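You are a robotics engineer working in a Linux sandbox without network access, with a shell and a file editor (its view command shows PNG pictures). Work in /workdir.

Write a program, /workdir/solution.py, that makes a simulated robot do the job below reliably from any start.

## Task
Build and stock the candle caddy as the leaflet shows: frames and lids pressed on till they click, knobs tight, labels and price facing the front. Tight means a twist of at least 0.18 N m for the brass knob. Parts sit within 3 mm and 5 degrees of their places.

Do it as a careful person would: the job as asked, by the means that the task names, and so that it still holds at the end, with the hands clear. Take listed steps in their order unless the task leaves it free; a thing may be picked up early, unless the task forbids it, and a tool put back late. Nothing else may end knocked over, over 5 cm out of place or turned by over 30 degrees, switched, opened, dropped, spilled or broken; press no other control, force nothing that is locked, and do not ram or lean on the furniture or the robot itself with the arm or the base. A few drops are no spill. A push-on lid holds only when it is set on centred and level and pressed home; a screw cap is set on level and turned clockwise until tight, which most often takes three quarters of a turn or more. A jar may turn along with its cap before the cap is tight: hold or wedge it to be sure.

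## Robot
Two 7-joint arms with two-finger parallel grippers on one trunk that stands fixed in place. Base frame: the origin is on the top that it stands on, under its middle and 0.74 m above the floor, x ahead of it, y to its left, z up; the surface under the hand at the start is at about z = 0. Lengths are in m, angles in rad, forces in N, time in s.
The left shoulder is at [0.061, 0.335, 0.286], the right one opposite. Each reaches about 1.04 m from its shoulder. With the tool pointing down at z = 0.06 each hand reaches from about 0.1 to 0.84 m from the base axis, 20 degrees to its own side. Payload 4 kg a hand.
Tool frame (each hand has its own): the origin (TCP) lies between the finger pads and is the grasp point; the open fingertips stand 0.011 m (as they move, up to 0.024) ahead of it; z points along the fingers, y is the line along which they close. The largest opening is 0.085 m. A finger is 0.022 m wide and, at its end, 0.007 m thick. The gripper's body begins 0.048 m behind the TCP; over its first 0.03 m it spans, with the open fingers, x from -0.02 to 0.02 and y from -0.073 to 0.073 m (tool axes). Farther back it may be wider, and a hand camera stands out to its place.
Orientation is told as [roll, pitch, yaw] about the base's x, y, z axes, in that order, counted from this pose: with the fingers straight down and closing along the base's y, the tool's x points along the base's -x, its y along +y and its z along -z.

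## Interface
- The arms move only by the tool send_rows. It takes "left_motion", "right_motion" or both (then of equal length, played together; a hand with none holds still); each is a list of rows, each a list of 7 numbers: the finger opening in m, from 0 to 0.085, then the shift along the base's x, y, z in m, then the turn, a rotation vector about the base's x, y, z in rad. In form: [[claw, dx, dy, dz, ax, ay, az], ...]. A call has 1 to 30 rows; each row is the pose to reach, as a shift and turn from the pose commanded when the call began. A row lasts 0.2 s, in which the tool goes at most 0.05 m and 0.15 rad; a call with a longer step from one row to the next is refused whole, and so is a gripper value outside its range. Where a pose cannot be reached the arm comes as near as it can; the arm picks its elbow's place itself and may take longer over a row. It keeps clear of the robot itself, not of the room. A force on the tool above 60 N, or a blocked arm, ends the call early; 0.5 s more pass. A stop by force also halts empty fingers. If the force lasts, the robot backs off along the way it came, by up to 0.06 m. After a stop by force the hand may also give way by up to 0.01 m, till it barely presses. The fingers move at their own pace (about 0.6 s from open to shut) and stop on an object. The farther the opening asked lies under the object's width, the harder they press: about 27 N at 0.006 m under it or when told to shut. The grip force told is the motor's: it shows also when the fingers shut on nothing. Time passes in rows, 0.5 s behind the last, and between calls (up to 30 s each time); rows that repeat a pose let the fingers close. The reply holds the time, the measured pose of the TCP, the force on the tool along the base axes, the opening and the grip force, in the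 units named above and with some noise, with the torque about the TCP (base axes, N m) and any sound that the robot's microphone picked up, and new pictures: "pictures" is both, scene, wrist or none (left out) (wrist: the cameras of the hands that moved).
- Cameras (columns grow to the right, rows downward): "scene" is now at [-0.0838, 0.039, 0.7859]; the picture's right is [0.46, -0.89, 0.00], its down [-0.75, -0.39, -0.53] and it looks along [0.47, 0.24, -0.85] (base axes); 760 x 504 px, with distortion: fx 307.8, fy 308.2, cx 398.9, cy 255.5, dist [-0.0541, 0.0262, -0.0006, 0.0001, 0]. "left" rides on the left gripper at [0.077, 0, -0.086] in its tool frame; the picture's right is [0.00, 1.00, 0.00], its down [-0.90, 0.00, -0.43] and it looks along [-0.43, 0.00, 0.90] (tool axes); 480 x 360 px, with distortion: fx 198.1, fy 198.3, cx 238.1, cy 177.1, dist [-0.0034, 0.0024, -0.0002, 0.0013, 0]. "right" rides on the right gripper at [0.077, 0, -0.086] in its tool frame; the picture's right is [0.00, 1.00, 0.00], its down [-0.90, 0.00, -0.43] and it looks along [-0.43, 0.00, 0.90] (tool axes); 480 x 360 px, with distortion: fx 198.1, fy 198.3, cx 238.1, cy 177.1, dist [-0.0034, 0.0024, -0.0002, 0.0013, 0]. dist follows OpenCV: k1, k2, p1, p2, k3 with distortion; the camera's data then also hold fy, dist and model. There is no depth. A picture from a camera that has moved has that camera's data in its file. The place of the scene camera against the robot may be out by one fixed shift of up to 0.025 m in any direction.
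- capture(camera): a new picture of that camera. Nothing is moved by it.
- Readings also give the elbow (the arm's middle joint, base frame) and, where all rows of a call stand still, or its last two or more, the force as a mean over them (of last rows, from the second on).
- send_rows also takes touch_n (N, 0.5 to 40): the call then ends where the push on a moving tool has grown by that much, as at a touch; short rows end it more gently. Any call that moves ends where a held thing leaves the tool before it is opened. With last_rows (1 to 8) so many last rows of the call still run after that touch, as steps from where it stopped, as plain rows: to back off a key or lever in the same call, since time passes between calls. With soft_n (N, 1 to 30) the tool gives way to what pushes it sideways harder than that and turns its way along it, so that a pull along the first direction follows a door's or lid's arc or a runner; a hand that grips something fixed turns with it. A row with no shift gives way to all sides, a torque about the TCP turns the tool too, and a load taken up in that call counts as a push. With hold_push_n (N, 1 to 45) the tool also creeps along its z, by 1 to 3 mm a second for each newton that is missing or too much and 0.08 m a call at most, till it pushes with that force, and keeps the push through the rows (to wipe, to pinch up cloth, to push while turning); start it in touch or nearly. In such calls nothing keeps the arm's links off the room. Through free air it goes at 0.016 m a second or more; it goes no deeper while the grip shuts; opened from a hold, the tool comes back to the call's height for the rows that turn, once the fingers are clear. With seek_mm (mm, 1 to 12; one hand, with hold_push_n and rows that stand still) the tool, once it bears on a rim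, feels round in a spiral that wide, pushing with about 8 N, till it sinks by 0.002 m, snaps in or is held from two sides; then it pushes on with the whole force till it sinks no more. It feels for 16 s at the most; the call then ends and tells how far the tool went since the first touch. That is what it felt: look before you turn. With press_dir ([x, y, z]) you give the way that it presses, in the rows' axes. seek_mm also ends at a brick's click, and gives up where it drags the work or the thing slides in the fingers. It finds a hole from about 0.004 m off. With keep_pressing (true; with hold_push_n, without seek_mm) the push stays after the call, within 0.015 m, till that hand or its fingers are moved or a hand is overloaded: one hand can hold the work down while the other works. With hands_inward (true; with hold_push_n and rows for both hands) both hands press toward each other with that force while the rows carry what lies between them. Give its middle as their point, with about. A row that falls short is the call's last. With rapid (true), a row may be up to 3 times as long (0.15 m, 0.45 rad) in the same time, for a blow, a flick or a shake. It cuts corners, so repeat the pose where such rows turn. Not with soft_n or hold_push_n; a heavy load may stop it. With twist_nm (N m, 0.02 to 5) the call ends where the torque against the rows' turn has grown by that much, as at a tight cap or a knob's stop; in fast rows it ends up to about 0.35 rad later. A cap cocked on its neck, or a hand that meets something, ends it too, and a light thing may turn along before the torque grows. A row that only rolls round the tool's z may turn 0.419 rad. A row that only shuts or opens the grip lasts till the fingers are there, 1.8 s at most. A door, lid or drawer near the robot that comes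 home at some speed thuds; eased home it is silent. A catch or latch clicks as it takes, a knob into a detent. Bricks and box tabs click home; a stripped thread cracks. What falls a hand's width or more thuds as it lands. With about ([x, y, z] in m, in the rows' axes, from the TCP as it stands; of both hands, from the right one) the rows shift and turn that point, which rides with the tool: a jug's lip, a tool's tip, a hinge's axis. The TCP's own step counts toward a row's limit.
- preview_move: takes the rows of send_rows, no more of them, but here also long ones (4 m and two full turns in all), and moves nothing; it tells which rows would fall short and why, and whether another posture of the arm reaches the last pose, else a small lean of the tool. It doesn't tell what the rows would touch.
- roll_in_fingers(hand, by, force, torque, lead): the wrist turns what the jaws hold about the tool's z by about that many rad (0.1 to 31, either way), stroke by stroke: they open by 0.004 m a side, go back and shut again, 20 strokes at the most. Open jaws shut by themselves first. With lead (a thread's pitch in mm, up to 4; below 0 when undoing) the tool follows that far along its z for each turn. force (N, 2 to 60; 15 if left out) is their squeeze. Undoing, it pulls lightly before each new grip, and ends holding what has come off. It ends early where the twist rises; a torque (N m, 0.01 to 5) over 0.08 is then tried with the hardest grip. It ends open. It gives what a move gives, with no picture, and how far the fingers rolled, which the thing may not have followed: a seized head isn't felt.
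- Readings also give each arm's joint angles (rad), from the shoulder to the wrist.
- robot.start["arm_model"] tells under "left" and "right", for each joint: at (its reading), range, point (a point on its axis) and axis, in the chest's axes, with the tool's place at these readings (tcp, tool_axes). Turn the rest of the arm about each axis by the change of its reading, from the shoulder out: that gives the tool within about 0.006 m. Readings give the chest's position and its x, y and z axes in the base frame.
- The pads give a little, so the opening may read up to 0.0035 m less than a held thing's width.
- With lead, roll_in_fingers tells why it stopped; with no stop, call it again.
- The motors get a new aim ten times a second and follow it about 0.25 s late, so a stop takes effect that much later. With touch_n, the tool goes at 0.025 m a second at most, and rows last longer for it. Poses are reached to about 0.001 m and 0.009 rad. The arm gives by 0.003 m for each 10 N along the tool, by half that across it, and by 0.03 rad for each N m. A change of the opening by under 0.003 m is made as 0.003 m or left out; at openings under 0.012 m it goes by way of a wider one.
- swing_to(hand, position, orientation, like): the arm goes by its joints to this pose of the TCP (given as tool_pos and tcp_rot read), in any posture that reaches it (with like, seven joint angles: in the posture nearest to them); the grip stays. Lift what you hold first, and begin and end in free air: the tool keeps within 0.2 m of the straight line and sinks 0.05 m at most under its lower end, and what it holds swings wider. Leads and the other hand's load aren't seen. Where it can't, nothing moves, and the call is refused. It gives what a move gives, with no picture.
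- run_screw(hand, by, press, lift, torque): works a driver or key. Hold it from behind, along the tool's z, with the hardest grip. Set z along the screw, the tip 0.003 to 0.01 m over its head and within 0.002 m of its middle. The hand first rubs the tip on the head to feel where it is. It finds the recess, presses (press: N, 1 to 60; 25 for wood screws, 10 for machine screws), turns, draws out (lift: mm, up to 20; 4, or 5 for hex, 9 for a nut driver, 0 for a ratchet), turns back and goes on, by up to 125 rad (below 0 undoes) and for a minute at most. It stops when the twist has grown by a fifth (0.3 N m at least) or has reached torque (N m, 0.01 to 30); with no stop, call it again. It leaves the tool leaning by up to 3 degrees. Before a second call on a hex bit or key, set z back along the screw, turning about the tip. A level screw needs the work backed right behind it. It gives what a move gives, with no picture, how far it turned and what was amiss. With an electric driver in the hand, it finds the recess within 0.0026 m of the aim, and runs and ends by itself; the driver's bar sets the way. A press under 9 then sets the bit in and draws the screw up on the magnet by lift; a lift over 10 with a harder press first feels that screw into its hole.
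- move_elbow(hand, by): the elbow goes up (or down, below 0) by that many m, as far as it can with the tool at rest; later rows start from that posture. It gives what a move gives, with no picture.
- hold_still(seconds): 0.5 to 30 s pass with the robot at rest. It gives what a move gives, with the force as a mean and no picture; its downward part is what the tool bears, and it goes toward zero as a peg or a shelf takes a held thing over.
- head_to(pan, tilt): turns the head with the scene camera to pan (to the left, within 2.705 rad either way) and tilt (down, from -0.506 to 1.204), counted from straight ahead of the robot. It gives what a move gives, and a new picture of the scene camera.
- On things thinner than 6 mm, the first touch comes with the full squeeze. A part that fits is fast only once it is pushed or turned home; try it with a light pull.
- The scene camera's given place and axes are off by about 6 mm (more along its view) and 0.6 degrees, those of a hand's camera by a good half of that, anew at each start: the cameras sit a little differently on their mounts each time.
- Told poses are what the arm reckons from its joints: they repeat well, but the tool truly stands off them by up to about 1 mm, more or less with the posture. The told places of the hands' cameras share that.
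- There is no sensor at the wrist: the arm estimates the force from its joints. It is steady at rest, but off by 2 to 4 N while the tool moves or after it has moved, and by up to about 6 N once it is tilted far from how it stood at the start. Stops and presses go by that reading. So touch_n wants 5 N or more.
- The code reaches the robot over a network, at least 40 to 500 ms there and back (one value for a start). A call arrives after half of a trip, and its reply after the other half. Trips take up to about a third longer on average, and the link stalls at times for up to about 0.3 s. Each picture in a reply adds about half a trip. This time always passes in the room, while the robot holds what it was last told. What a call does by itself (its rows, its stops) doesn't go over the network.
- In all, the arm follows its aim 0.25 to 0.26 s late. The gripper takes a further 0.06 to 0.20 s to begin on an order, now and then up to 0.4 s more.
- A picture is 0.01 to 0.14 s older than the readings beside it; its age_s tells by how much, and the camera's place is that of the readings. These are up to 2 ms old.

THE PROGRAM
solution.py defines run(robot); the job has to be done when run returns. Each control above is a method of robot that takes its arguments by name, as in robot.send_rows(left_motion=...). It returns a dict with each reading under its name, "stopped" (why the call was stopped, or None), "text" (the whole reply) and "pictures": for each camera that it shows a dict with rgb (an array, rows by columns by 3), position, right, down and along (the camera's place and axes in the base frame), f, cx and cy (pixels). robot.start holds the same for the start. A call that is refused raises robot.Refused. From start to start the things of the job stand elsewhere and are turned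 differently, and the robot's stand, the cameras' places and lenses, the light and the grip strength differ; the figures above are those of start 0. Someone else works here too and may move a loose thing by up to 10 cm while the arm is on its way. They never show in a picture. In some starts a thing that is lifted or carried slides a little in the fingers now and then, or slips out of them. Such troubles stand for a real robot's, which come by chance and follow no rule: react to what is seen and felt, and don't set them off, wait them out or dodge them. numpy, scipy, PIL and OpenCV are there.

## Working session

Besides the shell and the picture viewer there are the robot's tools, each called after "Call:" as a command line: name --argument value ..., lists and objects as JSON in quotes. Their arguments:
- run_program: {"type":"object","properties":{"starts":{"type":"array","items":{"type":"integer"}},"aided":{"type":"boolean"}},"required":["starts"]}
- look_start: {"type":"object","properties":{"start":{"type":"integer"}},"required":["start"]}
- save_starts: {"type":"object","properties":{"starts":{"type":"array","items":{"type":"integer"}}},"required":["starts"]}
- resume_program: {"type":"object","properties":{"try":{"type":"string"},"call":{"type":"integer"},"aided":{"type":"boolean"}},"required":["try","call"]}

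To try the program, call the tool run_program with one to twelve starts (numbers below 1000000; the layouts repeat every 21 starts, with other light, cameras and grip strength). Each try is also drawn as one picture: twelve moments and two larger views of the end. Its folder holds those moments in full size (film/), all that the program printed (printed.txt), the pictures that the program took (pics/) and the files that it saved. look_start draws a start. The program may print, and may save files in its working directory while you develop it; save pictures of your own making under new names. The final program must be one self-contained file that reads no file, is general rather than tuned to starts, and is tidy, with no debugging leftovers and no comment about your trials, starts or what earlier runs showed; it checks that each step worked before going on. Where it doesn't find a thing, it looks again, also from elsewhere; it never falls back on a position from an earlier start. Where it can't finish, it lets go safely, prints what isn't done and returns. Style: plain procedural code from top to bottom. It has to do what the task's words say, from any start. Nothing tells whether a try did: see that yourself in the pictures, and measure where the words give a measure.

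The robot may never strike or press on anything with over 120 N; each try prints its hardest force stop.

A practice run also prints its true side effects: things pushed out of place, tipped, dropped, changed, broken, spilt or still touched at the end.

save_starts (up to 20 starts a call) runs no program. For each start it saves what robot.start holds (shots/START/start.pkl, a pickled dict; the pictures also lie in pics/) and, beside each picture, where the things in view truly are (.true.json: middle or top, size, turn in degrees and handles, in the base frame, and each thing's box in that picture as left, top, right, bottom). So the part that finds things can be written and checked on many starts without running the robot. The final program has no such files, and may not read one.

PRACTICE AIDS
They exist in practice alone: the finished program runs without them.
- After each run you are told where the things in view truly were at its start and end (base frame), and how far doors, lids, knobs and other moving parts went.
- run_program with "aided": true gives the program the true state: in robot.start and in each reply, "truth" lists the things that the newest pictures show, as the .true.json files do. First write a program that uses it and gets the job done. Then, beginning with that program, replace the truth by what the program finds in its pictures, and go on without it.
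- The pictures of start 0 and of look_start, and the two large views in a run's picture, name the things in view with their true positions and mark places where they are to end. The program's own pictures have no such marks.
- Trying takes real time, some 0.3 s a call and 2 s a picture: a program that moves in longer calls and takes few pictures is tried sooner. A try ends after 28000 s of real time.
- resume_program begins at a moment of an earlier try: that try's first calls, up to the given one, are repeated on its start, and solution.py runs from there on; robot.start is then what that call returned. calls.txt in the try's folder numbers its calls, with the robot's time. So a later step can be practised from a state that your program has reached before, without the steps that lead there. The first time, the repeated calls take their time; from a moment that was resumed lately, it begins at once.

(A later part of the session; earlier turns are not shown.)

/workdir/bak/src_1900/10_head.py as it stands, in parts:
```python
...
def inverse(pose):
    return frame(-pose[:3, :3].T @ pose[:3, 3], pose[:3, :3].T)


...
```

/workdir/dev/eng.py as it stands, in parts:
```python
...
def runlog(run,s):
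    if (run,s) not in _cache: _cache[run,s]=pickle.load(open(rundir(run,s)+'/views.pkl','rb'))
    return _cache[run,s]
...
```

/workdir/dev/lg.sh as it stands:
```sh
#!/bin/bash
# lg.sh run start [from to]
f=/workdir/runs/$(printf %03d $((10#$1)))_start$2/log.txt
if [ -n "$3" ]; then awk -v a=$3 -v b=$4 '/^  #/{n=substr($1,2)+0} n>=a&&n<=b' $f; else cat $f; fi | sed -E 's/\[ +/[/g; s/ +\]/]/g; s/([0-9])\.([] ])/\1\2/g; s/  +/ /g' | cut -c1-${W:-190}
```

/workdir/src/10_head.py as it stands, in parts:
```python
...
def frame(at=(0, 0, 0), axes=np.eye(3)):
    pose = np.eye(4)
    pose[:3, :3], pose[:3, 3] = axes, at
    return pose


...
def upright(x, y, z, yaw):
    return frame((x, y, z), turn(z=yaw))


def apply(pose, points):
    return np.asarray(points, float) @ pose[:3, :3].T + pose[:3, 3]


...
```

Call:
run_program --starts '[1,2,3,4,5,6]' --aided true

```text
start 1: the program crashed; ended at 428 s after 227 calls; force stops 0; side effects: cd frame is still touched; picture: runs/025_start1/film.png
truly, at the start (base frame, m): caddy base middle [0.306, 0.222, 0.018], turned -107.0 degrees; upper tier middle [0.479, 0.245, 0.014], turned 79.0 degrees; wooden handle bar middle [0.12, 0.095, 0.008], turned -101.0 degrees; small brown candle middle [0.388, 0.476, 0.031], turned 98.0 degrees; small green candle middle [0.392, 0.562, 0.031], turned 48.0 degrees; small brown candle middle [0.293, 0.683, 0.031], turned 28.0 degrees; small green candle middle [0.219, 0.52, 0.031], turned 104.0 degrees; small brown candle middle [0.287, 0.604, 0.031], turned 55.0 degrees; chalk price sign middle [0.496, 0.702, 0.023], turned 67.0 degrees; end frame middle [0.268, -0.124, 0.131], turned 78.0 degrees; brass knob middle [0.466, 0.438, 0.012], turned 106.0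 degrees; end frame middle [0.286, -0.036, 0.131], turned 78.0 degrees; brass knob middle [0.542, 0.539, 0.012], turned 88.0 degrees; small candle lid middle [0.508, 0.001, 0.009], turned 86.0 degrees; small candle lid middle [0.523, -0.076, 0.009], turned -48.0 degrees; small candle lid middle [0.484, -0.155, 0.009], turned 96.0 degrees
truly, at the end (base frame, m): caddy base middle [0.306, 0.222, 0.018], turned -107.0 degrees; upper tier middle [0.479, 0.245, 0.014], turned 79.0 degrees; wooden handle bar middle [0.12, 0.095, 0.008], turned -101.0 degrees; small brown candle middle [0.337, 0.301, 0.043], turned -108.0 degrees; small green candle middle [0.312, 0.221, 0.043], turned -103.0 degrees; small brown candle middle [0.293, 0.683, 0.031], turned 28.0 degrees; small green candle middle [0.219, 0.52, 0.031], turned 104.0 degrees; small brown candle middle [0.288, 0.139, 0.043], turned -107.0 degrees; chalk price sign middle [0.496, 0.702, 0.023], turned 67.0 degrees; end frame middle [0.243, -0.186, 0.173], turned 68.0 degrees; brass knob middle [0.466, 0.438, 0.012], turned 106.0 degrees; end frame middle [0.354, 0.359, 0.137], turned 73.0 degrees; brass knob middle [0.542, 0.539, 0.012], turned 88.0 degrees; small candle lid middle [0.312, 0.221, 0.077], turned 94.0 degrees; small candle lid middle [0.523, -0.076, 0.009], turned -48.0 degrees; small candle lid middle [0.484, -0.155, 0.009], turned 96.0 degrees
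Trying again: the frame has slipped out
Traceback (most recent call last):
  File "solution.py", line 1525, in <lambda>
    inner=_G[name]; _G[name]=lambda *a,**k: f(inner,*a,**k)
                                            ~^^^^^^^^^^^^^^
  File "solution.py", line 1601, in _run
    try: (_G.get('_experiment') or inner)(robot)
         ~~~~~~~~~~~~~~~~~~~~~~~~~~~~~~~~^^^^^^^
  File "solution.py", line 1505, in run
    persist(install, part, done[support], frame(at))
    ~~~~~~~^^^^^^^^^^^^^^^^^^^^^^^^^^^^^^^^^^^^^^^^^
  File "solution.py", line 1525, in <lambda>
    inner=_G[name]; _G[name]=lambda *a,**k: f(inner,*a,**k)
                                            ~^^^^^^^^^^^^^^
  File "solution.py", line 1586, in _per
    return inner(action,*a)
  File "solution.py", line 1299, in persist
    recover()
    ~~~~~~~^^
  File "solution.py", line 1288, in recover
    search(state["load"]["hand"] if state["load"] else "left", thing)
    ~~~~~~^^^^^^^^^^^^^^^^^^^^^^^^^^^^^^^^^^^^^^^^^^^^^^^^^^^^^^^^^^^
  File "solution.py", line 1525, in <lambda>
    inner=_G[name]; _G[name]=lambda *a,**k: f(inner,*a,**k)
                                            ~^^^^^^^^^^^^^^
  File "solution.py", line 1591, in _w
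    _L(' -',n); return inner(*a)
                       ~~~~~^^^^
  File "solution.py", line 994, in search
    for place in spot(views, thing["kind"], known)[:1] if pose is None else ():
                 ~~~~^^^^^^^^^^^^^^^^^^^^^^^^^^^^^
  File "solution.py", line 853, in spot
    for score, pose in sightings(views, family(kind)):
                       ~~~~~~~~~^^^^^^^^^^^^^^^^^^^^^
  File "solution.py", line 806, in sightings
    height, half, tints = FOOTPRINTS[kind]
                          ~~~~~~~~~~^^^^^^
KeyError: 'frame'

start 2: the program ran to its end; ended at 813 s after 460 calls; force stops 0; side effects: none; picture: runs/025_start2/film.png
truly, at the start (base frame, m): caddy base middle [0.37, 0.21, 0.018], turned 89.0 degrees; upper tier middle [0.569, 0.286, 0.014], turned 85.0 degrees; wooden handle bar middle [0.232, 0.249, 0.008], turned 100.0 degrees; small brown candle middle [0.453, 0.446, 0.031], turned 102.0 degrees; small green candle middle [0.441, 0.56, 0.031], turned 41.0 degrees; small brown candle middle [0.431, 0.647, 0.031], turned -88.0 degrees; small green candle middle [0.35, 0.534, 0.031], turned 163.0 degrees; small brown candle middle [0.348, 0.608, 0.031], turned 89.0 degrees; chalk price sign middle [0.543, 0.654, 0.023], turned 130.0 degrees; end frame middle [0.234, -0.144, 0.131], turned 98.0 degrees; brass knob middle [0.578, 0.512, 0.012], turned 88.0 degrees; end frame middle [0.221, -0.055, 0.131], turned 98.0 degrees; brass knob middle [0.588, 0.567, 0.012], turned 116.0 degrees; small candle lid middle [0.535, 0.045, 0.009], turned 59.0 degrees; small candle lid middle [0.562, -0.068, 0.009], turned 74.0 degrees; small candle lid middle [0.467, -0.22, 0.009], turned 57.0 degrees
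truly, at the end (base frame, m): caddy base middle [0.37, 0.21, 0.018], turned 89.0 degrees; upper tier middle [0.364, 0.21, 0.142], turned 89.0 degrees; wooden handle bar middle [0.364, 0.209, 0.242], turned 89.0 degrees; small brown candle middle [0.362, 0.126, 0.043], turned 91.0 degrees; small green candle middle [0.363, 0.16, 0.162], turned 89.0 degrees; small brown candle middle [0.363, 0.259, 0.162], turned 89.0 degrees; small green candle middle [0.363, 0.211, 0.043], turned 89.0 degrees; small brown candle middle [0.365, 0.297, 0.043], turned 88.0 degrees; chalk price sign middle [0.421, 0.209, 0.025], turned 90.0 degrees; end frame middle [0.365, 0.355, 0.137], turned 89.0 degrees; brass knob middle [0.362, 0.065, 0.268], turned -147.0 degrees; end frame middle [0.362, 0.065, 0.137], turned 89.0 degrees; brass knob middle [0.365, 0.355, 0.267], turned -80.0 degrees; small candle lid middle [0.363, 0.211, 0.077], turned 58.0 degrees; small candle lid middle [0.363, 0.16, 0.196], turned 73.0 degrees; small candle lid middle [0.363, 0.259, 0.196], turned 99.0 degrees
Trying again: the fingers have missed the knob
Trying again: the knob is not where it was
The caddy is built and stocked.

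start 3: the program ran to its end; ended at 1367 s after 764 calls; force stops 0; side effects: none; picture: runs/025_start3/film.png
truly, at the start (base frame, m): caddy base middle [0.39, 0.274, 0.018], turned 90.0 degrees; upper tier middle [0.568, 0.233, 0.014], turned 93.0 degrees; wooden handle bar middle [0.266, 0.256, 0.008], turned -101.0 degrees; small brown candle middle [0.432, 0.488, 0.031], turned -16.0 degrees; small green candle middle [0.418, 0.569, 0.031], turned 30.0 degrees; small brown candle middle [0.368, 0.7, 0.031], turned 99.0 degrees; small green candle middle [0.305, 0.525, 0.031], turned 80.0 degrees; small brown candle middle [0.329, 0.617, 0.031], turned 148.0 degrees; chalk price sign middle [0.459, 0.672, 0.023], turned 126.0 degrees; end frame middle [0.257, -0.073, 0.131], turned 124.0 degrees; brass knob middle [0.567, 0.521, 0.012], turned 87.0 degrees; end frame middle [0.206, 0.001, 0.131], turned 124.0 degrees; brass knob middle [0.543, 0.463, 0.012], turned 86.0 degrees; small candle lid middle [0.528, 0.015, 0.009], turned 76.0 degrees; small candle lid middle [0.551, -0.068, 0.009], turned 93.0 degrees; small candle lid middle [0.525, -0.167, 0.009], turned -58.0 degrees
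truly, at the end (base frame, m): caddy base middle [0.39, 0.274, 0.018], turned 90.0 degrees; upper tier middle [0.382, 0.275, 0.142], turned 90.0 degrees; wooden handle bar middle [0.266, 0.256, 0.008], turned -101.0 degrees; small brown candle middle [0.382, 0.19, 0.043], turned 89.0 degrees; small green candle middle [0.384, 0.273, 0.043], turned 90.0 degrees; small brown candle middle [0.368, 0.702, 0.031], turned 97.0 degrees; small green candle middle [0.38, 0.227, 0.162], turned 91.0 degrees; small brown candle middle [0.383, 0.359, 0.043], turned 90.0 degrees; chalk price sign middle [0.459, 0.672, 0.023], turned 126.0 degrees; end frame middle [0.383, 0.419, 0.137], turned -90.0 degrees; brass knob middle [0.567, 0.521, 0.012], turned 87.0 degrees; end frame middle [0.383, 0.129, 0.137], turned 90.0 degrees; brass knob middle [0.543, 0.463, 0.012], turned 86.0 degrees; small candle lid middle [0.384, 0.273, 0.077], turned 99.0 degrees; small candle lid middle [0.383, 0.359, 0.077], turned 138.0 degrees; small candle lid middle [0.525, -0.167, 0.009], turned -58.0 degrees
Trying again: the brown candle is not where it was
Trying again: the fingers have missed the brown candle
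Trying again: the brown candle does not go into its place
Trying again: the brown candle does not go into its place
Trying again: the fingers have missed the brown candle
Trying again: the brown candle does not go into its place
Trying again: the brown candle does not go into its place
Trying again: the brown candle does not go into its place
Trying again: the brown candle does not go into its place
Stopped: the brown candle does not go into its place. Not done: right upper candle, left upper lid, right upper lid, handle bar, left knob, right knob, price sign.

start 4: the program ran to its end; ended at 1246 s after 488 calls; force stops 0; side effects: none; picture: runs/025_start4/film.png
truly, at the start (base frame, m): caddy base middle [0.357, 0.212, 0.018], turned 113.0 degrees; upper tier middle [0.525, 0.303, 0.014], turned 92.0 degrees; wooden handle bar middle [0.199, 0.242, 0.008], turned 86.0 degrees; small brown candle middle [0.404, 0.475, 0.031], turned 31.0 degrees; small green candle middle [0.379, 0.578, 0.031], turned -70.0 degrees; small brown candle middle [0.385, 0.681, 0.031], turned 93.0 degrees; small green candle middle [0.227, 0.533, 0.031], turned 74.0 degrees; small brown candle middle [0.262, 0.636, 0.031], turned 150.0 degrees; chalk price sign middle [0.478, 0.681, 0.023], turned 74.0 degrees; end frame middle [0.241, -0.113, 0.131], turned 87.0 degrees; brass knob middle [0.531, 0.51, 0.012], turned 87.0 degrees; end frame middle [0.246, -0.023, 0.131], turned 87.0 degrees; brass knob middle [0.48, 0.522, 0.012], turned 82.0 degrees; small candle lid middle [0.526, 0.064, 0.009], turned 91.0 degrees; small candle lid middle [0.48, -0.008, 0.009], turned 105.0 degrees; small candle lid middle [0.481, -0.197, 0.009], turned 104.0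 degrees
truly, at the end (base frame, m): caddy base middle [0.357, 0.212, 0.018], turned 113.0 degrees; upper tier middle [0.351, 0.208, 0.142], turned 113.0 degrees; wooden handle bar middle [0.351, 0.209, 0.242], turned 113.0 degrees; small brown candle middle [0.384, 0.13, 0.043], turned 113.0 degrees; small green candle middle [0.352, 0.209, 0.043], turned 112.0 degrees; small brown candle middle [0.332, 0.255, 0.162], turned 113.0 degrees; small green candle middle [0.37, 0.163, 0.162], turned 111.0 degrees; small brown candle middle [0.319, 0.288, 0.043], turned 110.0 degrees; chalk price sign middle [0.404, 0.231, 0.025], turned 113.0 degrees; end frame middle [0.295, 0.343, 0.137], turned 113.0 degrees; brass knob middle [0.295, 0.343, 0.262], turned 46.0 degrees; end frame middle [0.406, 0.075, 0.137], turned 113.0 degrees; brass knob middle [0.406, 0.075, 0.262], turned -3.0 degrees; small candle lid middle [0.352, 0.209, 0.077], turned 92.0 degrees; small candle lid middle [0.319, 0.288, 0.077], turned 148.0 degrees; small candle lid middle [0.332, 0.255, 0.196], turned 127.0 degrees
Trying again: the frame has slipped out
Trying again: the brown candle is not where it was
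The caddy is built and stocked.

start 5: the program ran to its end; ended at 1687 s after 800 calls; force stops 0; side effects: none; picture: runs/025_start5/film.png
truly, at the start (base frame, m): caddy base middle [0.389, 0.217, 0.018], turned 100.0 degrees; upper tier middle [0.543, 0.264, 0.014], turned 89.0 degrees; wooden handle bar middle [0.212, 0.377, 0.008], turned 81.0 degrees; small brown candle middle [0.446, 0.468, 0.031], turned 122.0 degrees; small green candle middle [0.424, 0.551, 0.031], turned 35.0 degrees; small brown candle middle [0.458, 0.66, 0.031], turned 179.0 degrees; small green candle middle [0.323, 0.476, 0.031], turned 147.0 degrees; small brown candle middle [0.303, 0.567, 0.031], turned -72.0 degrees; chalk price sign middle [0.563, 0.663, 0.023], turned 64.0 degrees; end frame middle [0.25, -0.143, 0.131], turned 78.0 degrees; brass knob middle [0.574, 0.48, 0.012], turned 71.0 degrees; end frame middle [0.268, -0.055, 0.131], turned 78.0 degrees; brass knob middle [0.58, 0.563, 0.012], turned 98.0 degrees; small candle lid middle [0.532, 0.029, 0.009], turned 85.0 degrees; small candle lid middle [0.572, -0.061, 0.009], turned -93.0 degrees; small candle lid middle [0.445, -0.191, 0.009], turned 85.0 degrees
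truly, at the end (base frame, m): caddy base middle [0.388, 0.217, 0.018], turned 101.0 degrees; upper tier middle [0.38, 0.215, 0.142], turned 101.0 degrees; wooden handle bar middle [0.382, 0.216, 0.242], turned 101.0 degrees; small brown candle middle [0.398, 0.132, 0.043], turned 101.0 degrees; small green candle middle [0.39, 0.165, 0.162], turned 97.0 degrees; small brown candle middle [0.371, 0.264, 0.162], turned 100.0 degrees; small green candle middle [0.382, 0.215, 0.043], turned 103.0 degrees; small brown candle middle [0.367, 0.298, 0.043], turned 101.0 degrees; chalk price sign middle [0.438, 0.227, 0.025], turned 100.0 degrees; end frame middle [0.355, 0.358, 0.137], turned 101.0 degrees; brass knob middle [0.408, 0.073, 0.267], turned -157.0 degrees; end frame middle [0.408, 0.073, 0.137], turned 100.0 degrees; brass knob middle [0.355, 0.358, 0.262], turned 71.0 degrees; small candle lid middle [0.382, 0.215, 0.077], turned 98.0 degrees; small candle lid middle [0.39, 0.165, 0.196], turned -86.0 degrees; small candle lid middle [0.371, 0.264, 0.196], turned 142.0 degrees
Trying again: the brown candle does not go into its place
Trying again: the brown candle does not go into its place
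Trying again: the brown candle does not go into its place
Trying again: the brown candle does not go into its place
The caddy is built and stocked.

start 6: the program ran to its end; ended at 851 s after 483 calls; force stops 0; side effects: none; picture: runs/025_start6/film.png
truly, at the start (base frame, m): caddy base middle [0.252, 0.19, 0.018], turned 92.0 degrees; upper tier middle [0.41, 0.184, 0.014], turned 84.0 degrees; wooden handle bar middle [0.147, 0.177, 0.008], turned -88.0 degrees; small brown candle middle [0.281, 0.428, 0.031], turned 132.0 degrees; small green candle middle [0.198, 0.389, 0.031], turned -104.0 degrees; small brown candle middle [0.271, 0.645, 0.031], turned 124.0 degrees; small green candle middle [0.204, 0.461, 0.031], turned 78.0 degrees; small brown candle middle [0.094, 0.511, 0.031], turned 111.0 degrees; chalk price sign middle [0.357, 0.632, 0.023], turned 68.0 degrees; end frame middle [0.119, -0.178, 0.131], turned 97.0 degrees; brass knob middle [0.416, 0.433, 0.012], turned 79.0 degrees; end frame middle [0.108, -0.088, 0.131], turned 97.0 degrees; brass knob middle [0.296, 0.536, 0.012], turned 81.0 degrees; small candle lid middle [0.393, -0.048, 0.009], turned 86.0 degrees; small candle lid middle [0.379, -0.121, 0.009], turned 97.0 degrees; small candle lid middle [0.419, -0.204, 0.009], turned -46.0 degrees
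truly, at the end (base frame, m): caddy base middle [0.252, 0.19, 0.018], turned 92.0 degrees; upper tier middle [0.244, 0.19, 0.142], turned 92.0 degrees; wooden handle bar middle [0.147, 0.177, 0.008], turned -88.0 degrees; small brown candle middle [0.243, 0.273, 0.043], turned 92.0 degrees; small green candle middle [0.245, 0.189, 0.043], turned 92.0 degrees; small brown candle middle [0.248, 0.105, 0.043], turned 92.0 degrees; small green candle middle [0.245, 0.139, 0.162], turned 91.0 degrees; small brown candle middle [0.243, 0.238, 0.162], turned 91.0 degrees; chalk price sign middle [0.357, 0.632, 0.023], turned 68.0 degrees; end frame middle [0.241, 0.334, 0.137], turned -88.0 degrees; brass knob middle [0.416, 0.433, 0.012], turned 79.0 degrees; end frame middle [0.25, 0.044, 0.137], turned 92.0 degrees; brass knob middle [0.296, 0.536, 0.012], turned 81.0 degrees; small candle lid middle [0.245, 0.189, 0.077], turned 66.0 degrees; small candle lid middle [0.243, 0.273, 0.077], turned 99.0 degrees; small candle lid middle [0.243, 0.238, 0.196], turned -22.0 degrees
Trying again: the right camera's views of the base do not agree
Trying again: the green candle does not sit right
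Trying again: the brown candle does not sit right
Trying again: no hand can bring the bar to its place
Trying again: no hand can bring the bar to its place
Trying again: no hand can bring the bar to its place
Trying again: no hand can bring the bar to its place
Trying again: no hand can bring the bar to its place
Trying again: no hand can bring the bar to its place
Trying again: no hand can bring the bar to its place
Trying again: no hand can bring the bar to its place
Stopped: no hand can bring the bar to its place. Not done: handle bar, left knob, right knob, price sign.
```

```bash
cd /workdir; for s in 1 2 3 4 5 6; do tail -1 runs/025_start$s/log.txt; done; dev/lg.sh 25 2 | grep -v "plan " | awk '/== install knob/{c++} /== install sign/{c=0} c>=1' | cut -c1-175 | grep -v "l 1 p" | head -90
```

```text
END calls 227 t427 real 407 cpu 50
END calls 460 t813 real 1097 cpu 93
END calls 764 t1367 real 1642 cpu 103
END calls 488 t1246 real 1590 cpu 53
END calls 800 t1687 real 2000 cpu 104
END calls 483 t850 real 1359 cpu 436
== install knob call 377 t650 real 731 cpu 83
 - fetch
 #378 t653 r 7 p[267.8 67.7 379.4] F[1 2 1] gap38.0 sw7 q7 0.55
 #379 t656 r swing_to p[419.8 -330.4 659.9] F[0 -1 1] gap38.0 sw6 q7 0.00
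 #380 t659 l swing_to p[456.2 469.7 380.2] F[-0 0 -1] gap0.0 sw-6 q7 -0.06
 #381 t662 l 12 p[579.8 512.1 97.3] F[0 -0 -0] gap41.6 sw-2 q7 -0.04
 fit@383 knob q0.92 n47 x17 moved [0.6 -2 0] [0 -0 -0] at [588.6 566 0] ERR 0.6 -1.0 0.0 yaw 0.0 tilt 0
 fit@383 knob q0.90 n43 x17 moved [-1.9 -0.7 0] [0 -0 -0] at [578.1 511.3 0] ERR 0.1 -0.7 0.0 yaw 0.0 tilt 0
 #384 t668 l 5 {'touch_n': 6} p[577.9 511.1 27.5] F[1 0 1] gap41.6 sw-2 q7 -0.03
 #387 t672 l 4 p[578.7 510.5 97.2] F[-0 1 -1] gap41.6 sw-2 q7 -0.04
!!! MISHAP ('the fingers have missed the knob',) call 387 fetch < take_up < bring < install < persist < run
 - fetch
 #388 t674 l 4 p[578.3 510.3 97.1] F[-0 0 -0] gap41.6 sw15 q7 -0.36
 fit@390 knob q0.90 n47 x17 moved [-0.6 0.6 0] [-0 -0 -0] at [588 566.6 0] ERR -0.0 -0.4 0.0 yaw 0.0 tilt 0
 fit@390 knob NONE q0.00 n0 x17 moved [0 0 0] [0 0 0] at [578.1 511.3 0] ERR -9.9 -55.7 0.0 yaw 0.0 tilt 0
!!! MISHAP ('the knob is not where it was',) call 390 sight < fetch < take_up < bring < install < persist < run
 - search
 #391 t678 l 8 p[625.6 557.4 308.1] F[0 0 1] gap41.6 sw9 q7 -0.35
 fit@393 knob NONE q0.00 n0 x17 moved [0 0 0] [0 0 0] at [578.1 511.3 0] ERR -9.9 -55.7 0.0 yaw 0.0 tilt 0
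 - fetch
 #394 t683 l 10 p[528.2 587.2 97.3] F[1 -0 0] gap41.6 sw29 q7 -0.52
 fit@396 stand q1.00 n108 x1 moved [0.7 0.1 0] [0 -0 3] at [543.4 653.3 0] 
 fit@396 knob q0.91 n42 x17 moved [0.1 -0.9 0] [0 0 0] at [588.1 565.7 0] ERR 0.1 -1.3 0.0 yaw 0.0 tilt 0
 fit@396 knob q0.92 n45 x17 moved [-1.9 0.1 0] [0 -0 0] at [526.1 588.1 0] ERR 0.1 -0.9 0.0 yaw 0.0 tilt 0
 #397 t688 l 5 {'touch_n': 6} p[526.5 587.2 26.8] F[1 1 1] gap41.6 sw30 q7 -0.50
 fit@401 knob q0.81 n29 x5 moved [0.9 -0.3 0] [0 -0 -0] at [527 587.9 0] ERR -0.0 -1.1 0.0 yaw 0.0 tilt 0
 #402 t693 l 4 p[525.6 587.9 97.8] F[-1 -0 -1] gap25.7 sw30 q7 -0.52
 - set_down
 #403 t698 l 21 p[408.7 102.8 318.8] F[1 1 -0] gap25.7 sw-18 q7 -0.73
 #404 t699 l 2 p[361.6 64.3 318.4] F[0 1 0] gap25.7 sw-22 q7 -0.74
 fit@406 knob HELD q0.79 n22 x5 moved [0.8 -1 -1.2] [10 13 -0] at [362.8 64.6 291] ERR 0.8 0.6 1.0 yaw 0.0 tilt 1
 fit@406 frame q1.00 n13 x5 moved [-0.3 1.3 -0] [-0 0 -0] at [362.7 65.7 12] ERR 1.7 0.7 -0.0 yaw 0.2 tilt 0
 #407 t702 l 3 {'touch_n': 6} p[362 66.9 293.9] F[0 0 0] gap25.7 sw-22 q7 -0.74
 #409 t704 l 1 {'touch_n': 6} p[361.3 65.9 284.1] F[-1 1 1] gap25.7 sw-23 q7 -0.75 STOP the force on the tool changed by as much as w HEARD pop
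 #410 t713 l roll_in_fingers {'by': 3, 'force': 20, 'lead': 1.0, 'torque': 0.25} p[361.5 64.9 283.9] F[1 0 -0] gap38.0 sw-80 q7 2.06 HEARD snap
 TEXT ['fingers rolled: 3.002', 'strokes: 2']
 - let_go
 #412 t716 l 4 p[361.2 64.9 354.3] F[0 0 1] gap41.3 sw-71 q7 2.10
== install knob call 412 t716 real 883 cpu 88
 - fetch
 #413 t721 l 21 p[588.1 565.5 244.5] F[-0 0 0] gap41.3 sw-44 q7 1.87
 #414 t722 l 4 p[588.2 565.6 98.3] F[0 1 1] gap41.3 sw-50 q7 1.82
 fit@416 stand q1.00 n32 x1 moved [0.7 -0.3 -0] [0 -0 5] at [543.2 654 0] 
 fit@416 knob q0.96 n46 x1 moved [0.1 0.7 0] [-0 0 0] at [588.2 566.4 0] ERR 0.2 -0.6 0.0 yaw 0.0 tilt 0
 #417 t727 l 5 {'touch_n': 6} p[588.2 566.6 27.9] F[0 0 1] gap41.3 sw-51 q7 1.81
 fit@421 knob q0.91 n30 x5 moved [0.6 0.8 0] [-0 -0 -0] at [588.8 567.1 0] ERR -0.2 0.1 0.0 yaw 0.0 tilt 0
 #422 t732 l 4 p[587.7 566.3 97.6] F[1 0 -1] gap25.7 sw-51 q7 1.83
 - set_down
 #423 t736 l 15 p[363.7 354.7 318.5] F[1 0 -0] gap25.7 sw-8 q7 2.05
 fit@425 knob HELD q0.90 n28 x5 moved [0.4 0.4 -1.1] [-2 8 -0] at [364.5 354.9 291.9] ERR -0.5 -0.1 0.9 yaw 0.0 tilt 0
 fit@425 frame q0.90 n44 x5 moved [-0.2 0.7 0] [0 0 -7] at [365.6 355.6 12] ERR 0.6 0.6 -0.0 yaw -0.2 tilt 0
 #426 t739 l 3 {'touch_n': 6} p[364.9 355.5 293.2] F[1 1 -0] gap25.7 sw-11 q7 2.04
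 #427 t740 l 1 {'touch_n': 6} p[364.7 355.3 283.3] F[-0 -1 -0] gap25.7 sw-13 q7 2.04 STOP the force on the tool changed by as much as w HEARD pop
 #428 t764 l roll_in_fingers {'by': 3, 'force': 20, 'lead': 1.0, 'torque': 0.25} p[364.6 355.1 282.9] F[0 -0 0] gap38.0 sw-10 q7 1.91 HEARD snap
 TEXT ['fingers rolled: 3.002', 'strokes: 3']
 - let_go
 #430 t766 l 4 p[365.1 355.3 353.6] F[-1 1 -1] gap41.9 sw-3 q7 1.94
```

```bash
cd /workdir && for s in 1 2 3 4 5 6; do echo "start $s"; dev/lg.sh 25 $s | awk '/== install/{k=$3" "$4} /HEARD/{print k, $1, $4, $5, $NF}' | tr '\n' ';' ; echo; done; dev/lg.sh 25 4 | grep -v "plan " | awk '/== install knob/{c++} /== install sign/{c=0} c==1' | cut -c1-200 | tail -32
```

```text
start 1
lid call #164 1 {'touch_n': snap;lid call #179 1 {'touch_n': snap;lid call #194 1 {'touch_n': snap;frame call #213 10 {'hold_push_n': snap;
start 2
lid call #158 1 {'touch_n': snap;lid call #180 10 {'hold_push_n': snap;lid call #194 1 {'touch_n': snap;frame call #211 10 {'hold_push_n': snap;frame call #231 10 {'hold_push_n': snap;lid call #325 10 {'hold_push_n': snap;lid call #348 10 {'hold_push_n': snap;knob call #409 1 {'touch_n': pop;knob call #410 roll_in_fingers {'by': snap;knob call #427 1 {'touch_n': pop;knob call #428 roll_in_fingers {'by': snap;
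start 3
lid call #173 10 {'hold_push_n': snap;lid call #188 1 {'touch_n': snap;lid call #203 1 {'touch_n': snap;frame call #219 10 {'hold_push_n': snap;frame call #236 10 {'hold_push_n': snap;
start 4
lid call #166 10 {'hold_push_n': snap;lid call #188 10 {'hold_push_n': snap;lid call #202 1 {'touch_n': snap;frame call #231 10 {'hold_push_n': snap;frame call #247 10 {'hold_push_n': snap;lid call #356 10 {'hold_push_n': snap;lid call #377 10 {'hold_push_n': snap;knob call #425 roll_in_fingers {'by': HEARD;knob call #426 1 p[406.5 snap;
start 5
lid call #169 10 {'hold_push_n': snap;lid call #183 1 {'touch_n': snap;lid call #200 1 {'touch_n': snap;frame call #218 10 {'hold_push_n': snap;frame call #238 10 {'hold_push_n': snap;lid call #661 1 {'touch_n': snap;lid call #679 1 {'touch_n': snap;knob call #725 1 {'touch_n': pop;knob call #726 roll_in_fingers {'by': snap;knob call #770 roll_in_fingers {'by': HEARD;knob call #771 1 p[354.8 snap;
start 6
lid call #239 1 {'touch_n': snap;lid call #254 1 {'touch_n': snap;lid call #276 10 {'hold_push_n': snap;frame call #294 10 {'hold_push_n': snap;frame call #313 10 {'hold_push_n': snap;lid call #457 1 {'touch_n': snap;lid call #480 10 {'hold_push_n': snap;
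 #410 t736 l 4 p[478.4 522.7 98.1] F[-1 -3 -2] gap25.7 sw3 q7 0.47
 - set_down
 #411 t740 l 19 p[406.3 76 319.3] F[-0 1 -1] gap25.7 sw-41 q7 0.43
 fit@413 knob HELD q0.88 n21 x5 moved [1.2 -0.1 -0.3] [1 37 -0] at [406.3 74.2 291.5] ERR 0.3 -0.8 0.5 yaw 0.0 tilt 0
 fit@413 frame q0.88 n14 x5 moved [0.9 -0.5 0] [-0 0 3] at [406.2 74 12] ERR 0.2 -1.0 -0.0 yaw -0.1 tilt 0
 #414 t745 l 3 {'touch_n': 6} p[405.7 74.9 294.2] F[-1 -0 -2] gap25.7 sw-43 q7 0.40
 #415 t746 l 1 p[407 75.6 294.2] F[-1 -0 -2] gap25.7 sw-43 q7 0.41
 #416 t746 l 1 p[406.4 73.7 294.3] F[0 -1 -2] gap25.7 sw-44 q7 0.40
 #417 t747 l 1 p[406 75 293.7] F[0 -0 -2] gap25.7 sw-44 q7 0.40
 #418 t749 l 1 {'touch_n': 6} p[406.5 75.4 284.1] F[-0 0 -1] gap25.7 sw-44 q7 0.40 STOP the force on the tool changed by as much as w
 #419 t758 l roll_in_fingers {'by': 3, 'force': 20, 'lead': 1.0, 'torque': 0.25} p[406.9 74.3 283.6] F[-0 -1 -3] gap38.7 sw-139 q7 3.07
 TEXT ['fingers rolled: 3.002', 'strokes: 2']
 - let_go
 #420 t759 l 1 p[406.9 74.3 283.6] F[-1 -0 -2] gap41.5 sw-139 q7 3.07
 #421 t761 l 4 p[406.7 74.6 353.4] F[-1 -0 -1] gap41.5 sw-144 q7 3.06
 - inspect
 fit@423 knob q0.82 n37 x5 moved [-0.4 0.6 0] [-0 0 0] at [406.5 74.6 256.1] ERR 0.5 -0.4 0.1 yaw 0.0 tilt 0
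 - screw_on
 #424 t766 l 5 {'touch_n': 6} p[406.7 74.6 283.4] F[-1 -1 -1] gap41.5 sw-182 q7 2.92
 #425 t793 l roll_in_fingers {'by': 16, 'force': 20, 'lead': 1.0, 'torque': 0.25} p[406.5 73.9 282.6] F[-1 0 -1] gap24.8 sw-63 q7 0.37 STOP it has come off its thread and is still held HEARD
 TEXT ['fingers rolled: 3.316', 'strokes: 3']
 #426 t795 l 1 p[406.5 75.1 282.5] F[-3 -1 -0] gap25.7 sw-62 q7 0.37 HEARD snap
 #427 t859 l roll_in_fingers {'by': 16, 'force': 20, 'lead': 1.0, 'torque': 0.25} p[406.2 74.7 280.3] F[-2 -2 -1] gap38.1 sw-192 q7 3.06
 TEXT ['fingers rolled: 15.708', 'strokes: 6']
 #428 t860 l 1 p[407.2 75 280.7] F[-2 -2 -2] gap38.1 sw-196 q7 3.05
 #429 t940 l roll_in_fingers {'by': 16, 'force': 20, 'lead': 1.0, 'torque': 0.25} p[405.5 74.4 279.8] F[-1 -2 -0] gap38.4 sw-143 q7 2.31 STOP the twist at the wrist rose to the torque ask
 TEXT ['fingers rolled: 15.167', 'strokes: 7']
 #430 t941 l 1 p[407.2 75.4 279.7] F[-1 -1 0] gap38.4 sw-144 q7 2.31
 #431 t953 l roll_in_fingers {'by': 1, 'force': 20, 'lead': 1.0, 'torque': 0.32} p[407 74.2 280.1] F[-0 -0 -1] gap38.4 sw-149 q7 2.44 STOP the twist at the wrist rose to the torque ask
 TEXT ['fingers rolled: 0.017', 'strokes: 2']
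 #432 t954 l 1 p[407 74.2 280] F[-0 -1 -1] gap41.2 sw-149 q7 2.44
 #433 t956 l 4 p[407.4 74.2 350.7] F[-1 -1 -1] gap41.2 sw-136 q7 2.49
```

```bash
cd /workdir && dev/lg.sh 25 3 | grep -v "l 1 p" | awk '/== install/{c++} c==11' | cut -c1-165 | head -48;  dev/lg.sh 25 5 | awk '/== install/{c++} c==11' | grep "plan\|MISH\|HELD\|STOP" | cut -c1-150 | head -12
```

```text
== install brown candle call 307 t625 real 541 cpu 42
 - find_front
 #308 t631 l 21 p[367.1 684.7 184.8] F[0 -0 -0] gap62.8 sw-12 q7 2.20
 fit@311 brown candle q1.00 n76 x1 moved [1.1 -0.5 -0] [0 0 0] at [368.3 700.2 0] ERR 0.3 0.2 0.0 yaw -99.0 tilt 0
 front@311 False turned 180.0 off camera 180 ERR 0.3 0.2 0.0 yaw 81.0 tilt 0
 #312 t640 l 21 p[367.4 710.8 145.2] F[-1 0 -0] gap62.8 sw76 q7 0.30
 #313 t642 l 6 p[367.7 718.4 145] F[0 0 -1] gap62.8 sw96 q7 -0.22
 fit@315 brown candle q0.97 n74 x1 moved [0.3 0.2 -0] [-0 -0 0] at [368 700.1 0] ERR 0.0 0.1 0.0 yaw 81.0 tilt 0
 front@315 False turned -78.0 off camera 78 ERR 0.0 0.1 0.0 yaw 3.0 tilt 0
 #316 t647 l 10 p[382.9 707.9 145] F[1 0 -0] gap62.8 sw61 q7 0.62
 fit@318 brown candle q0.96 n74 x1 moved [0.1 0 -0] [0 -0 0] at [368 700.2 0] ERR -0.0 0.2 0.0 yaw 3.0 tilt 0
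 front@318 True turned -2.7 off camera 13 ERR -0.0 0.2 0.0 yaw 0.3 tilt 0
 plan brown candle [0.368 0.7] left e0.09 head -90 lean 0.0 0.3s
 - fetch
 plan brown candle [0.368 0.7] left e0.09 head -90 lean 0.0 0.3s
 #319 t651 l 4 p[367.6 700.8 112] F[0 -0 -0] gap62.8 sw44 q7 0.94
 fit@321 stand q1.00 n96 x1 moved [-1.3 -0.9 0] [0 0 -9] at [459.7 673.1 0] 
 fit@321 brown candle q0.84 n97 x17 moved [0 0.2 0] [0 -0 -257] at [367.7 700.2 0] ERR -0.3 0.2 0.0 yaw -14.4 tilt 0
 plan brown candle [0.368 0.7] left e0.10 head -90 lean 0.0 0.4s
 #322 t658 l 5 {'touch_n': 6} p[367.5 700 51.2] F[1 0 -0] gap62.8 sw31 q7 1.17
 fit@326 brown candle NONE q0.53 n88 x5 moved [0.6 -0.1 0] [0 -0 0] at [367.8 700.8 0] ERR -0.2 -0.2 0.0 yaw -14.4 tilt 0
 #328 t666 l 4 p[368.1 701.4 112.2] F[0 -1 -0] gap62.8 sw35 q7 1.15
!!! MISHAP ('the fingers have missed the brown candle',) call 328 fetch < take_up < bring < install < persist < run
 plan brown candle [0.368 0.7] left e0.28 head -90 lean 0.0 0.5s
 - fetch
 plan brown candle [0.368 0.7] left e0.28 head -90 lean 0.0 0.4s
 fit@331 stand q1.00 n91 x1 moved [0.2 -0.2 0] [0 0 0] at [459.8 673.4 0] 
 fit@331 brown candle q0.92 n107 x17 moved [0.8 -0.2 0] [0 -0 249] at [368 701 0] ERR -0.0 -0.0 0.0 yaw -0.2 tilt 0
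 plan brown candle [0.368 0.701] left e0.29 head -90 lean 0.0 0.4s
 #332 t675 l 6 {'touch_n': 6} p[367.6 701.1 51.2] F[-1 -0 -1] gap62.8 sw44 q7 0.98
 fit@336 brown candle q0.73 n121 x5 moved [0.2 0.3 0] [-0 -0 7] at [367.6 701.1 0] ERR -0.4 0.1 0.0 yaw 0.2 tilt 0
 #337 t681 l 3 p[367.9 701.1 111.9] F[1 0 -2] gap46.8 sw44 q7 0.94
 - set_down
 #338 t687 l 21 p[382.1 325.5 220.9] F[0 1 -2] gap46.8 sw-3 q7 0.02
 fit@340 brown candle HELD q0.92 n128 x5 moved [0.6 0.2 -0.9] [2 2 -1] at [382.5 325 170.1] ERR 0.5 -1.0 1.1 yaw 0.2 tilt 1
 front@340 True turned -0.0 off camera -1 ERR 0.5 -1.0 1.1 yaw 0.2 tilt 1
 fit@340 tier q0.86 n134 x5 moved [-0.3 -0.7 0] [0 0 -0] at [383.1 274.7 126.8] ERR 0.1 0.7 -1.2 yaw 0.4 tilt 0
 #341 t692 l 3 {'touch_n': 6} p[382.4 325.7 191.7] F[1 1 -1] gap46.8 sw-2 q7 0.03
 #345 t697 l 2 {'touch_n': 6} p[382.1 325.4 183.1] F[0 0 -0] gap46.8 sw-2 q7 0.00 STOP the force on the tool changed by as much as w
 #346 t699 l 2 p[381.3 325.2 220.4] F[0 -1 -2] gap46.8 sw-3 q7 -0.00
 fit@348 brown candle HELD q0.91 n126 x5 moved [0.2 -0.5 -0] [2 -1 -1] at [382.1 325.3 169.2] ERR 1.1 0.3 1.2 yaw 0.7 tilt 0
 front@348 True turned -0.2 off camera -0 ERR 1.1 0.3 1.2 yaw 0.5 tilt 0
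 fit@348 tier q0.87 n139 x5 moved [0.4 0.2 0] [-0 -0 1] at [383 275.1 126.8] ERR -0.0 1.1 -1.2 yaw 0.5 tilt 0
 #349 t704 l 3 {'touch_n': 6} p[382.3 325.6 192] F[0 0 -1] gap46.8 sw-2 q7 0.02
 #351 t707 l 2 {'touch_n': 6} p[381.9 325 182.9] F[-1 -0 1] gap46.8 sw-1 q7 0.00 STOP the force on the tool changed by as much as w
 #352 t708 l 2 p[381.4 325.1 220.7] F[1 -1 -1] gap46.8 sw-3 q7 -0.00
 fit@354 brown candle HELD q0.92 n127 x5 moved [0.1 0.1 0.2] [1 2 -2] at [382 325.1 169.3] ERR 1.0 0.1 1.3 yaw 0.5 tilt 0
 front@354 True turned 0.1 off camera -1 ERR 1.0 0.1 1.3 yaw 0.7 tilt 0
 plan brown candle [0.459 0.66] left e0.11 head -90 lean 0.0 0.3s
 plan brown candle [0.459 0.66] left e0.11 head -90 lean 0.0 0.3s
 plan brown candle [0.459 0.66] left e0.11 head -90 lean 0.0 0.3s
 fit@308 brown candle HELD q0.87 n125 x5 moved [0.5 -0.2 -0.8] [8 5 -6] at [372.4 263 170.1] ERR 0.4 -0.0 1.1 yaw 1.3 tilt 1
 #311 t642 l 2 {'touch_n': 6} p[373.8 261.8 183.4] F[0 1 1] gap46.8 sw15 q7 -0.29 STOP the force on the tool changed by as much as w
 fit@314 brown candle HELD q0.93 n133 x1 moved [0.2 -0.1 0.2] [-1 1 -5] at [373.3 261.3 169.4] ERR 0.3 -0.7 1.4 yaw 0.2 tilt 1
 #316 t650 l 2 {'touch_n': 6} p[373.2 262.5 183.5] F[-0 0 3] gap46.8 sw14 q7 -0.28 STOP the force on the tool changed by as much as w
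 fit@319 brown candle HELD q0.91 n130 x5 moved [-0.3 0.2 -0.2] [-0 -0 -6] at [372.7 260 169.3] ERR -0.3 -1.0 1.3 yaw 0.1 tilt 1
 #321 t659 l 2 {'touch_n': 6} p[372.7 262.5 183.3] F[0 1 1] gap46.8 sw13 q7 -0.29 STOP the force on the tool changed by as much as w
 fit@324 brown candle HELD q0.92 n132 x5 moved [0.1 -0.1 0.1] [-0 1 -5] at [372 262.2 169.5] ERR 0.0 -0.8 1.5 yaw 0.1 tilt 1
 #326 t667 l 2 {'touch_n': 6} p[372.2 261.3 183.5] F[-1 0 1] gap46.8 sw12 q7 -0.31 STOP the force on the tool changed by as much as w
 fit@329 brown candle HELD q0.91 n129 x5 moved [0 0.2 -0.1] [0 -0 -7] at [371.8 260.1 169.3] ERR -0.2 -0.9 1.3 yaw 0.6 tilt 1
```

```bash
cd /workdir && for s in 1 2 3 4 5 6; do echo "start $s"; dev/lg.sh 25 $s | awk '/^ - /{sec=$2} /== install/{k=$3} /front@/&&/True/&&sec=="inspect"{printf "I[%s %s off%s err%s] ", $1,$4,$7,$(NF-2)} /front@/&&/True/&&sec=="set_down"{n++; if(n<12)printf "s[%s err%s] ", $4,$(NF-2)}' ; echo; done;  dev/lg.sh 25 1 | awk '/== install/{c++} c==2||c==5' | grep -v "plan" | cut -c1-150 | tail -42
```

```text
start 1
s[1.1 err0.9] I[front@96 1.3 off-31 err0.9] s[-0.6 err-0.4] I[front@123 -0.2 off30 err0.1] s[-0.8 err-0.5] 
start 2
s[11.5 err-0.6] I[front@95 0.3 off-12 err-0.1] s[-0.2 err-0.3] I[front@122 0.1 off1 err-0.2] s[0.0 err-0.2] I[front@145 0.6 off0 err0.1] s[-0.1 err-0.5] I[front@276 0.1 off1 err-0.5] s[0.8 err-0.1] I[front@302 0.3 off-15 err-0.9] 
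start 3
s[0.4 err0.1] I[front@125 -0.7 off0 err0.1] s[-9.0 err0.0] I[front@152 -1.8 off10 err-0.8] s[-14.4 err0.5] s[-1.0 err0.1] s[-1.0 err-0.4] I[front@307 -1.5 off15 err-0.6] s[-0.0 err0.2] s[-0.2 err0.5] s[0.1 err0.7] s[-0.1 err0.7] s[-0.1 err0.6] s[-0.1 err0.5] 
start 4
s[-0.0 err0.8] I[front@89 0.5 off0 err-0.1] s[0.5 err0.0] I[front@118 0.8 off-31 err1.2] s[-2.1 err1.4] I[front@145 -0.7 off4 err0.7] s[-2.4 err1.0] I[front@296 -1.2 off5 err-0.3] s[0.0 err0.2] I[front@336 0.4 off0 err0.2] 
start 5
s[-0.4 err0.5] I[front@96 -1.5 off1 err-0.1] s[-12.8 err0.1] I[front@120 -1.3 off13 err-0.5] s[1.1 err0.1] I[front@147 2.1 off-32 err2.0] s[0.6 err-0.1] s[-0.3 err-0.2] I[front@289 -0.3 off-1 err0.7] s[-0.6 err0.7] s[-0.4 err-0.2] s[-0.4 err-0.2] s[-0.4 err-0.3] s[-0.3 err0.4] s[-0.3 err0.2] I[front@648 1.5 off-17 err1.7] 
start 6
s[-9.7 err-0.4] I[front@139 -1.8 off11 err-1.5] s[-0.7 err-0.3] I[front@199 0.7 off-0 err-0.2] s[-0.9 err-1.1] I[front@225 1.1 off0 err0.0] s[-2.1 err-1.4] I[front@371 -1.6 off18 err-2.0] s[1.1 err0.3] I[front@440 0.6 off-16 err-0.2] 
 front@103 True turned 2.3 off camera -4 ERR -0.3 0.3 -0.0 yaw 0.3 tilt 0
 - fetch
 #104 t223 l 7 p[391.4 562.8 111.4] F[-1 0 1] gap62.8 sw47 q7 1.07
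 fit@106 green candle q0.89 n96 x17 moved [-0 -0 0] [0 0 10] at [391.7 562.2 0] ERR -0.3 0.2 0.0 yaw 0.9 tilt 0
 #107 t230 l 4 {'touch_n': 6} p[392.5 563.3 52.7] F[-1 1 0] gap62.8 sw50 q7 1.15
 #108 t231 l 1 p[391.3 562.7 51.5] F[0 0 -1] gap62.8 sw50 q7 1.15
 #109 t232 l 1 p[391.4 562.7 51.6] F[-1 -1 0] gap46.8 sw50 q7 1.15
 fit@111 green candle q0.90 n95 x5 moved [0.2 0.8 0] [-0 0 5] at [391.3 562.9 0] ERR -0.7 -0.1 0.0 yaw 0.2 tilt 0
 #112 t235 l 4 p[391.1 562.2 111.2] F[-1 -0 -2] gap46.8 sw50 q7 1.08
 - set_down
 #113 t240 l 21 p[350.1 261.4 171.4] F[-1 1 -2] gap46.8 sw-19 q7 2.16
 #114 t242 l 6 p[312.4 219.7 102.6] F[-1 0 -2] gap46.8 sw-37 q7 2.32
 fit@116 green candle HELD q0.93 n86 x1 moved [-0.8 0.8 -0.9] [-2 -2 4] at [313.2 220.5 52.2] ERR 0.2 0.5 1.2 yaw 0.2 tilt 0
 front@116 True turned -0.6 off camera 30 ERR 0.2 0.5 1.2 yaw -0.4 tilt 0
 fit@116 base q0.93 n507 x5 moved [-0.8 -0 0] [0 0 1] at [313.5 221 -0] ERR 0.8 1.0 -0.0 yaw 0.5 tilt 0
 #117 t246 l 3 {'touch_n': 6} p[311.9 220 73.7] F[-2 -1 -1] gap46.8 sw-37 q7 2.24
 #118 t247 l 1 p[313.4 220.6 74.7] F[-3 0 -2] gap46.8 sw-37 q7 2.25
 #119 t248 l 2 {'touch_n': 6} p[312.7 220.7 63.7] F[-0 2 2] gap46.8 sw-37 q7 2.22 STOP the force on the tool changed by as much as w
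 - let_go
 #120 t250 l 1 p[312.8 220.7 63.7] F[-0 2 1] gap62.8 sw-37 q7 2.22
 #121 t251 l 4 p[313 220.1 124] F[-1 0 -1] gap62.8 sw-36 q7 2.33
 - inspect
 fit@123 green candle q0.99 n67 x1 moved [-0.4 0.2 0] [-0 -0 14] at [313.8 221.3 11.7] ERR 0.8 1.3 -0.3 yaw 0.3 tilt 0
 front@123 True turned -0.2 off camera 30 ERR 0.8 1.3 -0.3 yaw 0.1 tilt 0
== install lid call 166 t323 real 311 cpu 44
 - fetch
 #167 t328 l 13 p[507.9 1.8 95.7] F[-0 -1 -1] gap65.3 sw-43 q7 1.58
 fit@169 lid q1.00 n73 x2 moved [-8.6 -3 -0] [0 0 0] at [523.4 -75 -0] ERR 0.4 1.0 -0.0 yaw 0.0 tilt 0
 fit@169 lid q1.00 n73 x1 moved [0 0.2 -0] [-0 0 0] at [508.5 2.7 -0] ERR 0.5 1.7 -0.0 yaw 0.0 tilt 0
 #170 t334 l 8 {'touch_n': 6} p[507.6 2.4 24.7] F[-1 0 1] gap65.3 sw-24 q7 1.26
 #171 t335 l 1 p[507.6 2.4 25.2] F[-1 0 1] gap48.0 sw-25 q7 1.26
 fit@173 lid q0.70 n60 x5 moved [0.3 0.6 0] [0 -0 -0] at [508.8 3.3 0] ERR 0.8 2.3 0.0 yaw 0.0 tilt 1
 #174 t338 l 4 p[508.5 2.2 96] F[-4 1 0] gap48.0 sw-26 q7 1.26
 - set_down
 #175 t341 l 11 p[311.8 220 128.8] F[-4 1 -0] gap48.0 sw-16 q7 1.40
 fit@177 lid HELD q0.92 n45 x5 moved [0.8 0.5 -0.4] [12 -20 -0] at [312.4 220.1 104.2] ERR 0.4 1.1 1.2 yaw 0.0 tilt 1
 fit@177 green candle q1.00 n27 x1 moved [-0.3 0.5 0] [-0 -0 -2] at [313.2 221.7 11.7] ERR 0.2 1.7 -0.3 yaw -0.1 tilt 0
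 #178 t344 l 3 {'touch_n': 6} p[312.7 221.8 103.4] F[-2 1 0] gap48.0 sw-19 q7 1.44
 #179 t346 l 1 {'touch_n': 6} p[312.6 221 93.7] F[1 0 -1] gap48.0 sw-20 q7 1.43 STOP the force on the tool changed by as much as w HEARD snap
 - let_go
 #180 t347 l 1 p[313.4 221.5 94.5] F[-1 -1 -1] gap64.4 sw-19 q7 1.44
 #181 t349 l 4 p[312.6 221.7 164.4] F[-3 0 1] gap64.4 sw-15 q7 1.47
```

```bash
cd /workdir && cat > tmp/trace.py <<'E'
exec(open('dev/eng.py').read())
import sys
run=int(sys.argv[1])
for s in map(int,sys.argv[2:]):
    V,H=runlog(run,s); last={}; out={}
    for v in V:
        base=[t for t in v['truth'] if t['name']=='caddy base']
        if base: B=upright(*base[0]['centre'][:2],0,np.radians(base[0]['yaw']))@frame((0,0.007,0)); by=base[0]['yaw']
        for t in v['truth']:
            if 'candle' in t['name'] and 'lid' not in t['name']:
                p=apply(inverse(B),(*t['centre'][:2],t['foot_top_z'][0]))
                if abs(p[1])<0.01 and abs(p[0])<0.1 and (abs(p[2]-0.012)<0.002 or abs(p[2]-0.131)<0.002):
                    key=(round(p[0]/0.043),round(p[2],1)); val=(t['yaw']-by+180)%360-180
                    if last.get(key)!=val: out.setdefault(key,[]).append(f"{v['call']}:{val:.0f}"); last[key]=val
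    print(s,out)
E
python3 tmp/trace.py 25 1 2 3 4 5 6; dev/lg.sh 25 5 | grep "== install" | awk '{printf "%s%s ", $3, ($3=="lid"||$3=="frame"||$3=="tier"||$3=="bar"||$3=="knob"||$3=="sign")?$5:$6}'; echo; dev/lg.sh 25 4 | grep "== install" | awk '{printf "%s%s ", $3, ($3=="lid"||$3=="frame"||$3=="tier"||$3=="bar"||$3=="knob"||$3=="sign")?$5:$6}'
```

```text
1 {(-2, np.float64(0.0)): ['96:0', '169:-1'], (0, np.float64(0.0)): ['123:1', '184:4'], (2, np.float64(0.0)): ['148:1', '199:0']}
2 {(-2, np.float64(0.0)): ['95:0', '163:2'], (0, np.float64(0.0)): ['122:0'], (2, np.float64(0.0)): ['145:0', '199:-1'], (-1, np.float64(0.1)): ['276:0'], (1, np.float64(0.1)): ['302:0']}
3 {(-2, np.float64(0.0)): ['100:-1'], (0, np.float64(0.0)): ['125:0'], (2, np.float64(0.0)): ['152:0'], (-1, np.float64(0.1)): ['307:0', '348:1']}
4 {(-2, np.float64(0.0)): ['89:0', '163:-1', '236:0'], (0, np.float64(0.0)): ['118:-1'], (2, np.float64(0.0)): ['145:-2', '208:-3'], (-1, np.float64(0.1)): ['296:-1', '360:-2'], (1, np.float64(0.1)): ['336:0']}
5 {(-2, np.float64(0.0)): ['96:0', '754:1', '781:0'], (0, np.float64(0.0)): ['120:1', '188:3', '781:2'], (2, np.float64(0.0)): ['147:0', '754:1', '781:0'], (-1, np.float64(0.1)): ['289:0', '324:1', '351:0', '666:-3', '781:-4'], (1, np.float64(0.1)): ['648:0', '684:2', '754:0', '781:-1']}
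6 {(-2, np.float64(0.0)): ['139:0'], (0, np.float64(0.0)): ['172:-107', '199:0'], (2, np.float64(0.0)): ['225:0'], (-1, np.float64(0.1)): ['371:-1'], (1, np.float64(0.1)): ['411:111', '440:-1']}
brown66 green96 brown120 lid147 lid170 lid185 frame202 frame220 tier240 green261 brown289 lid648 lid663 bar681 knob708 knob728 sign778 
brown66 green89 brown118 lid145 lid167 lid189 frame204 frame233 tier249 green272 brown296 lid336 lid357 bar378 knob402 knob433 sign463 
```

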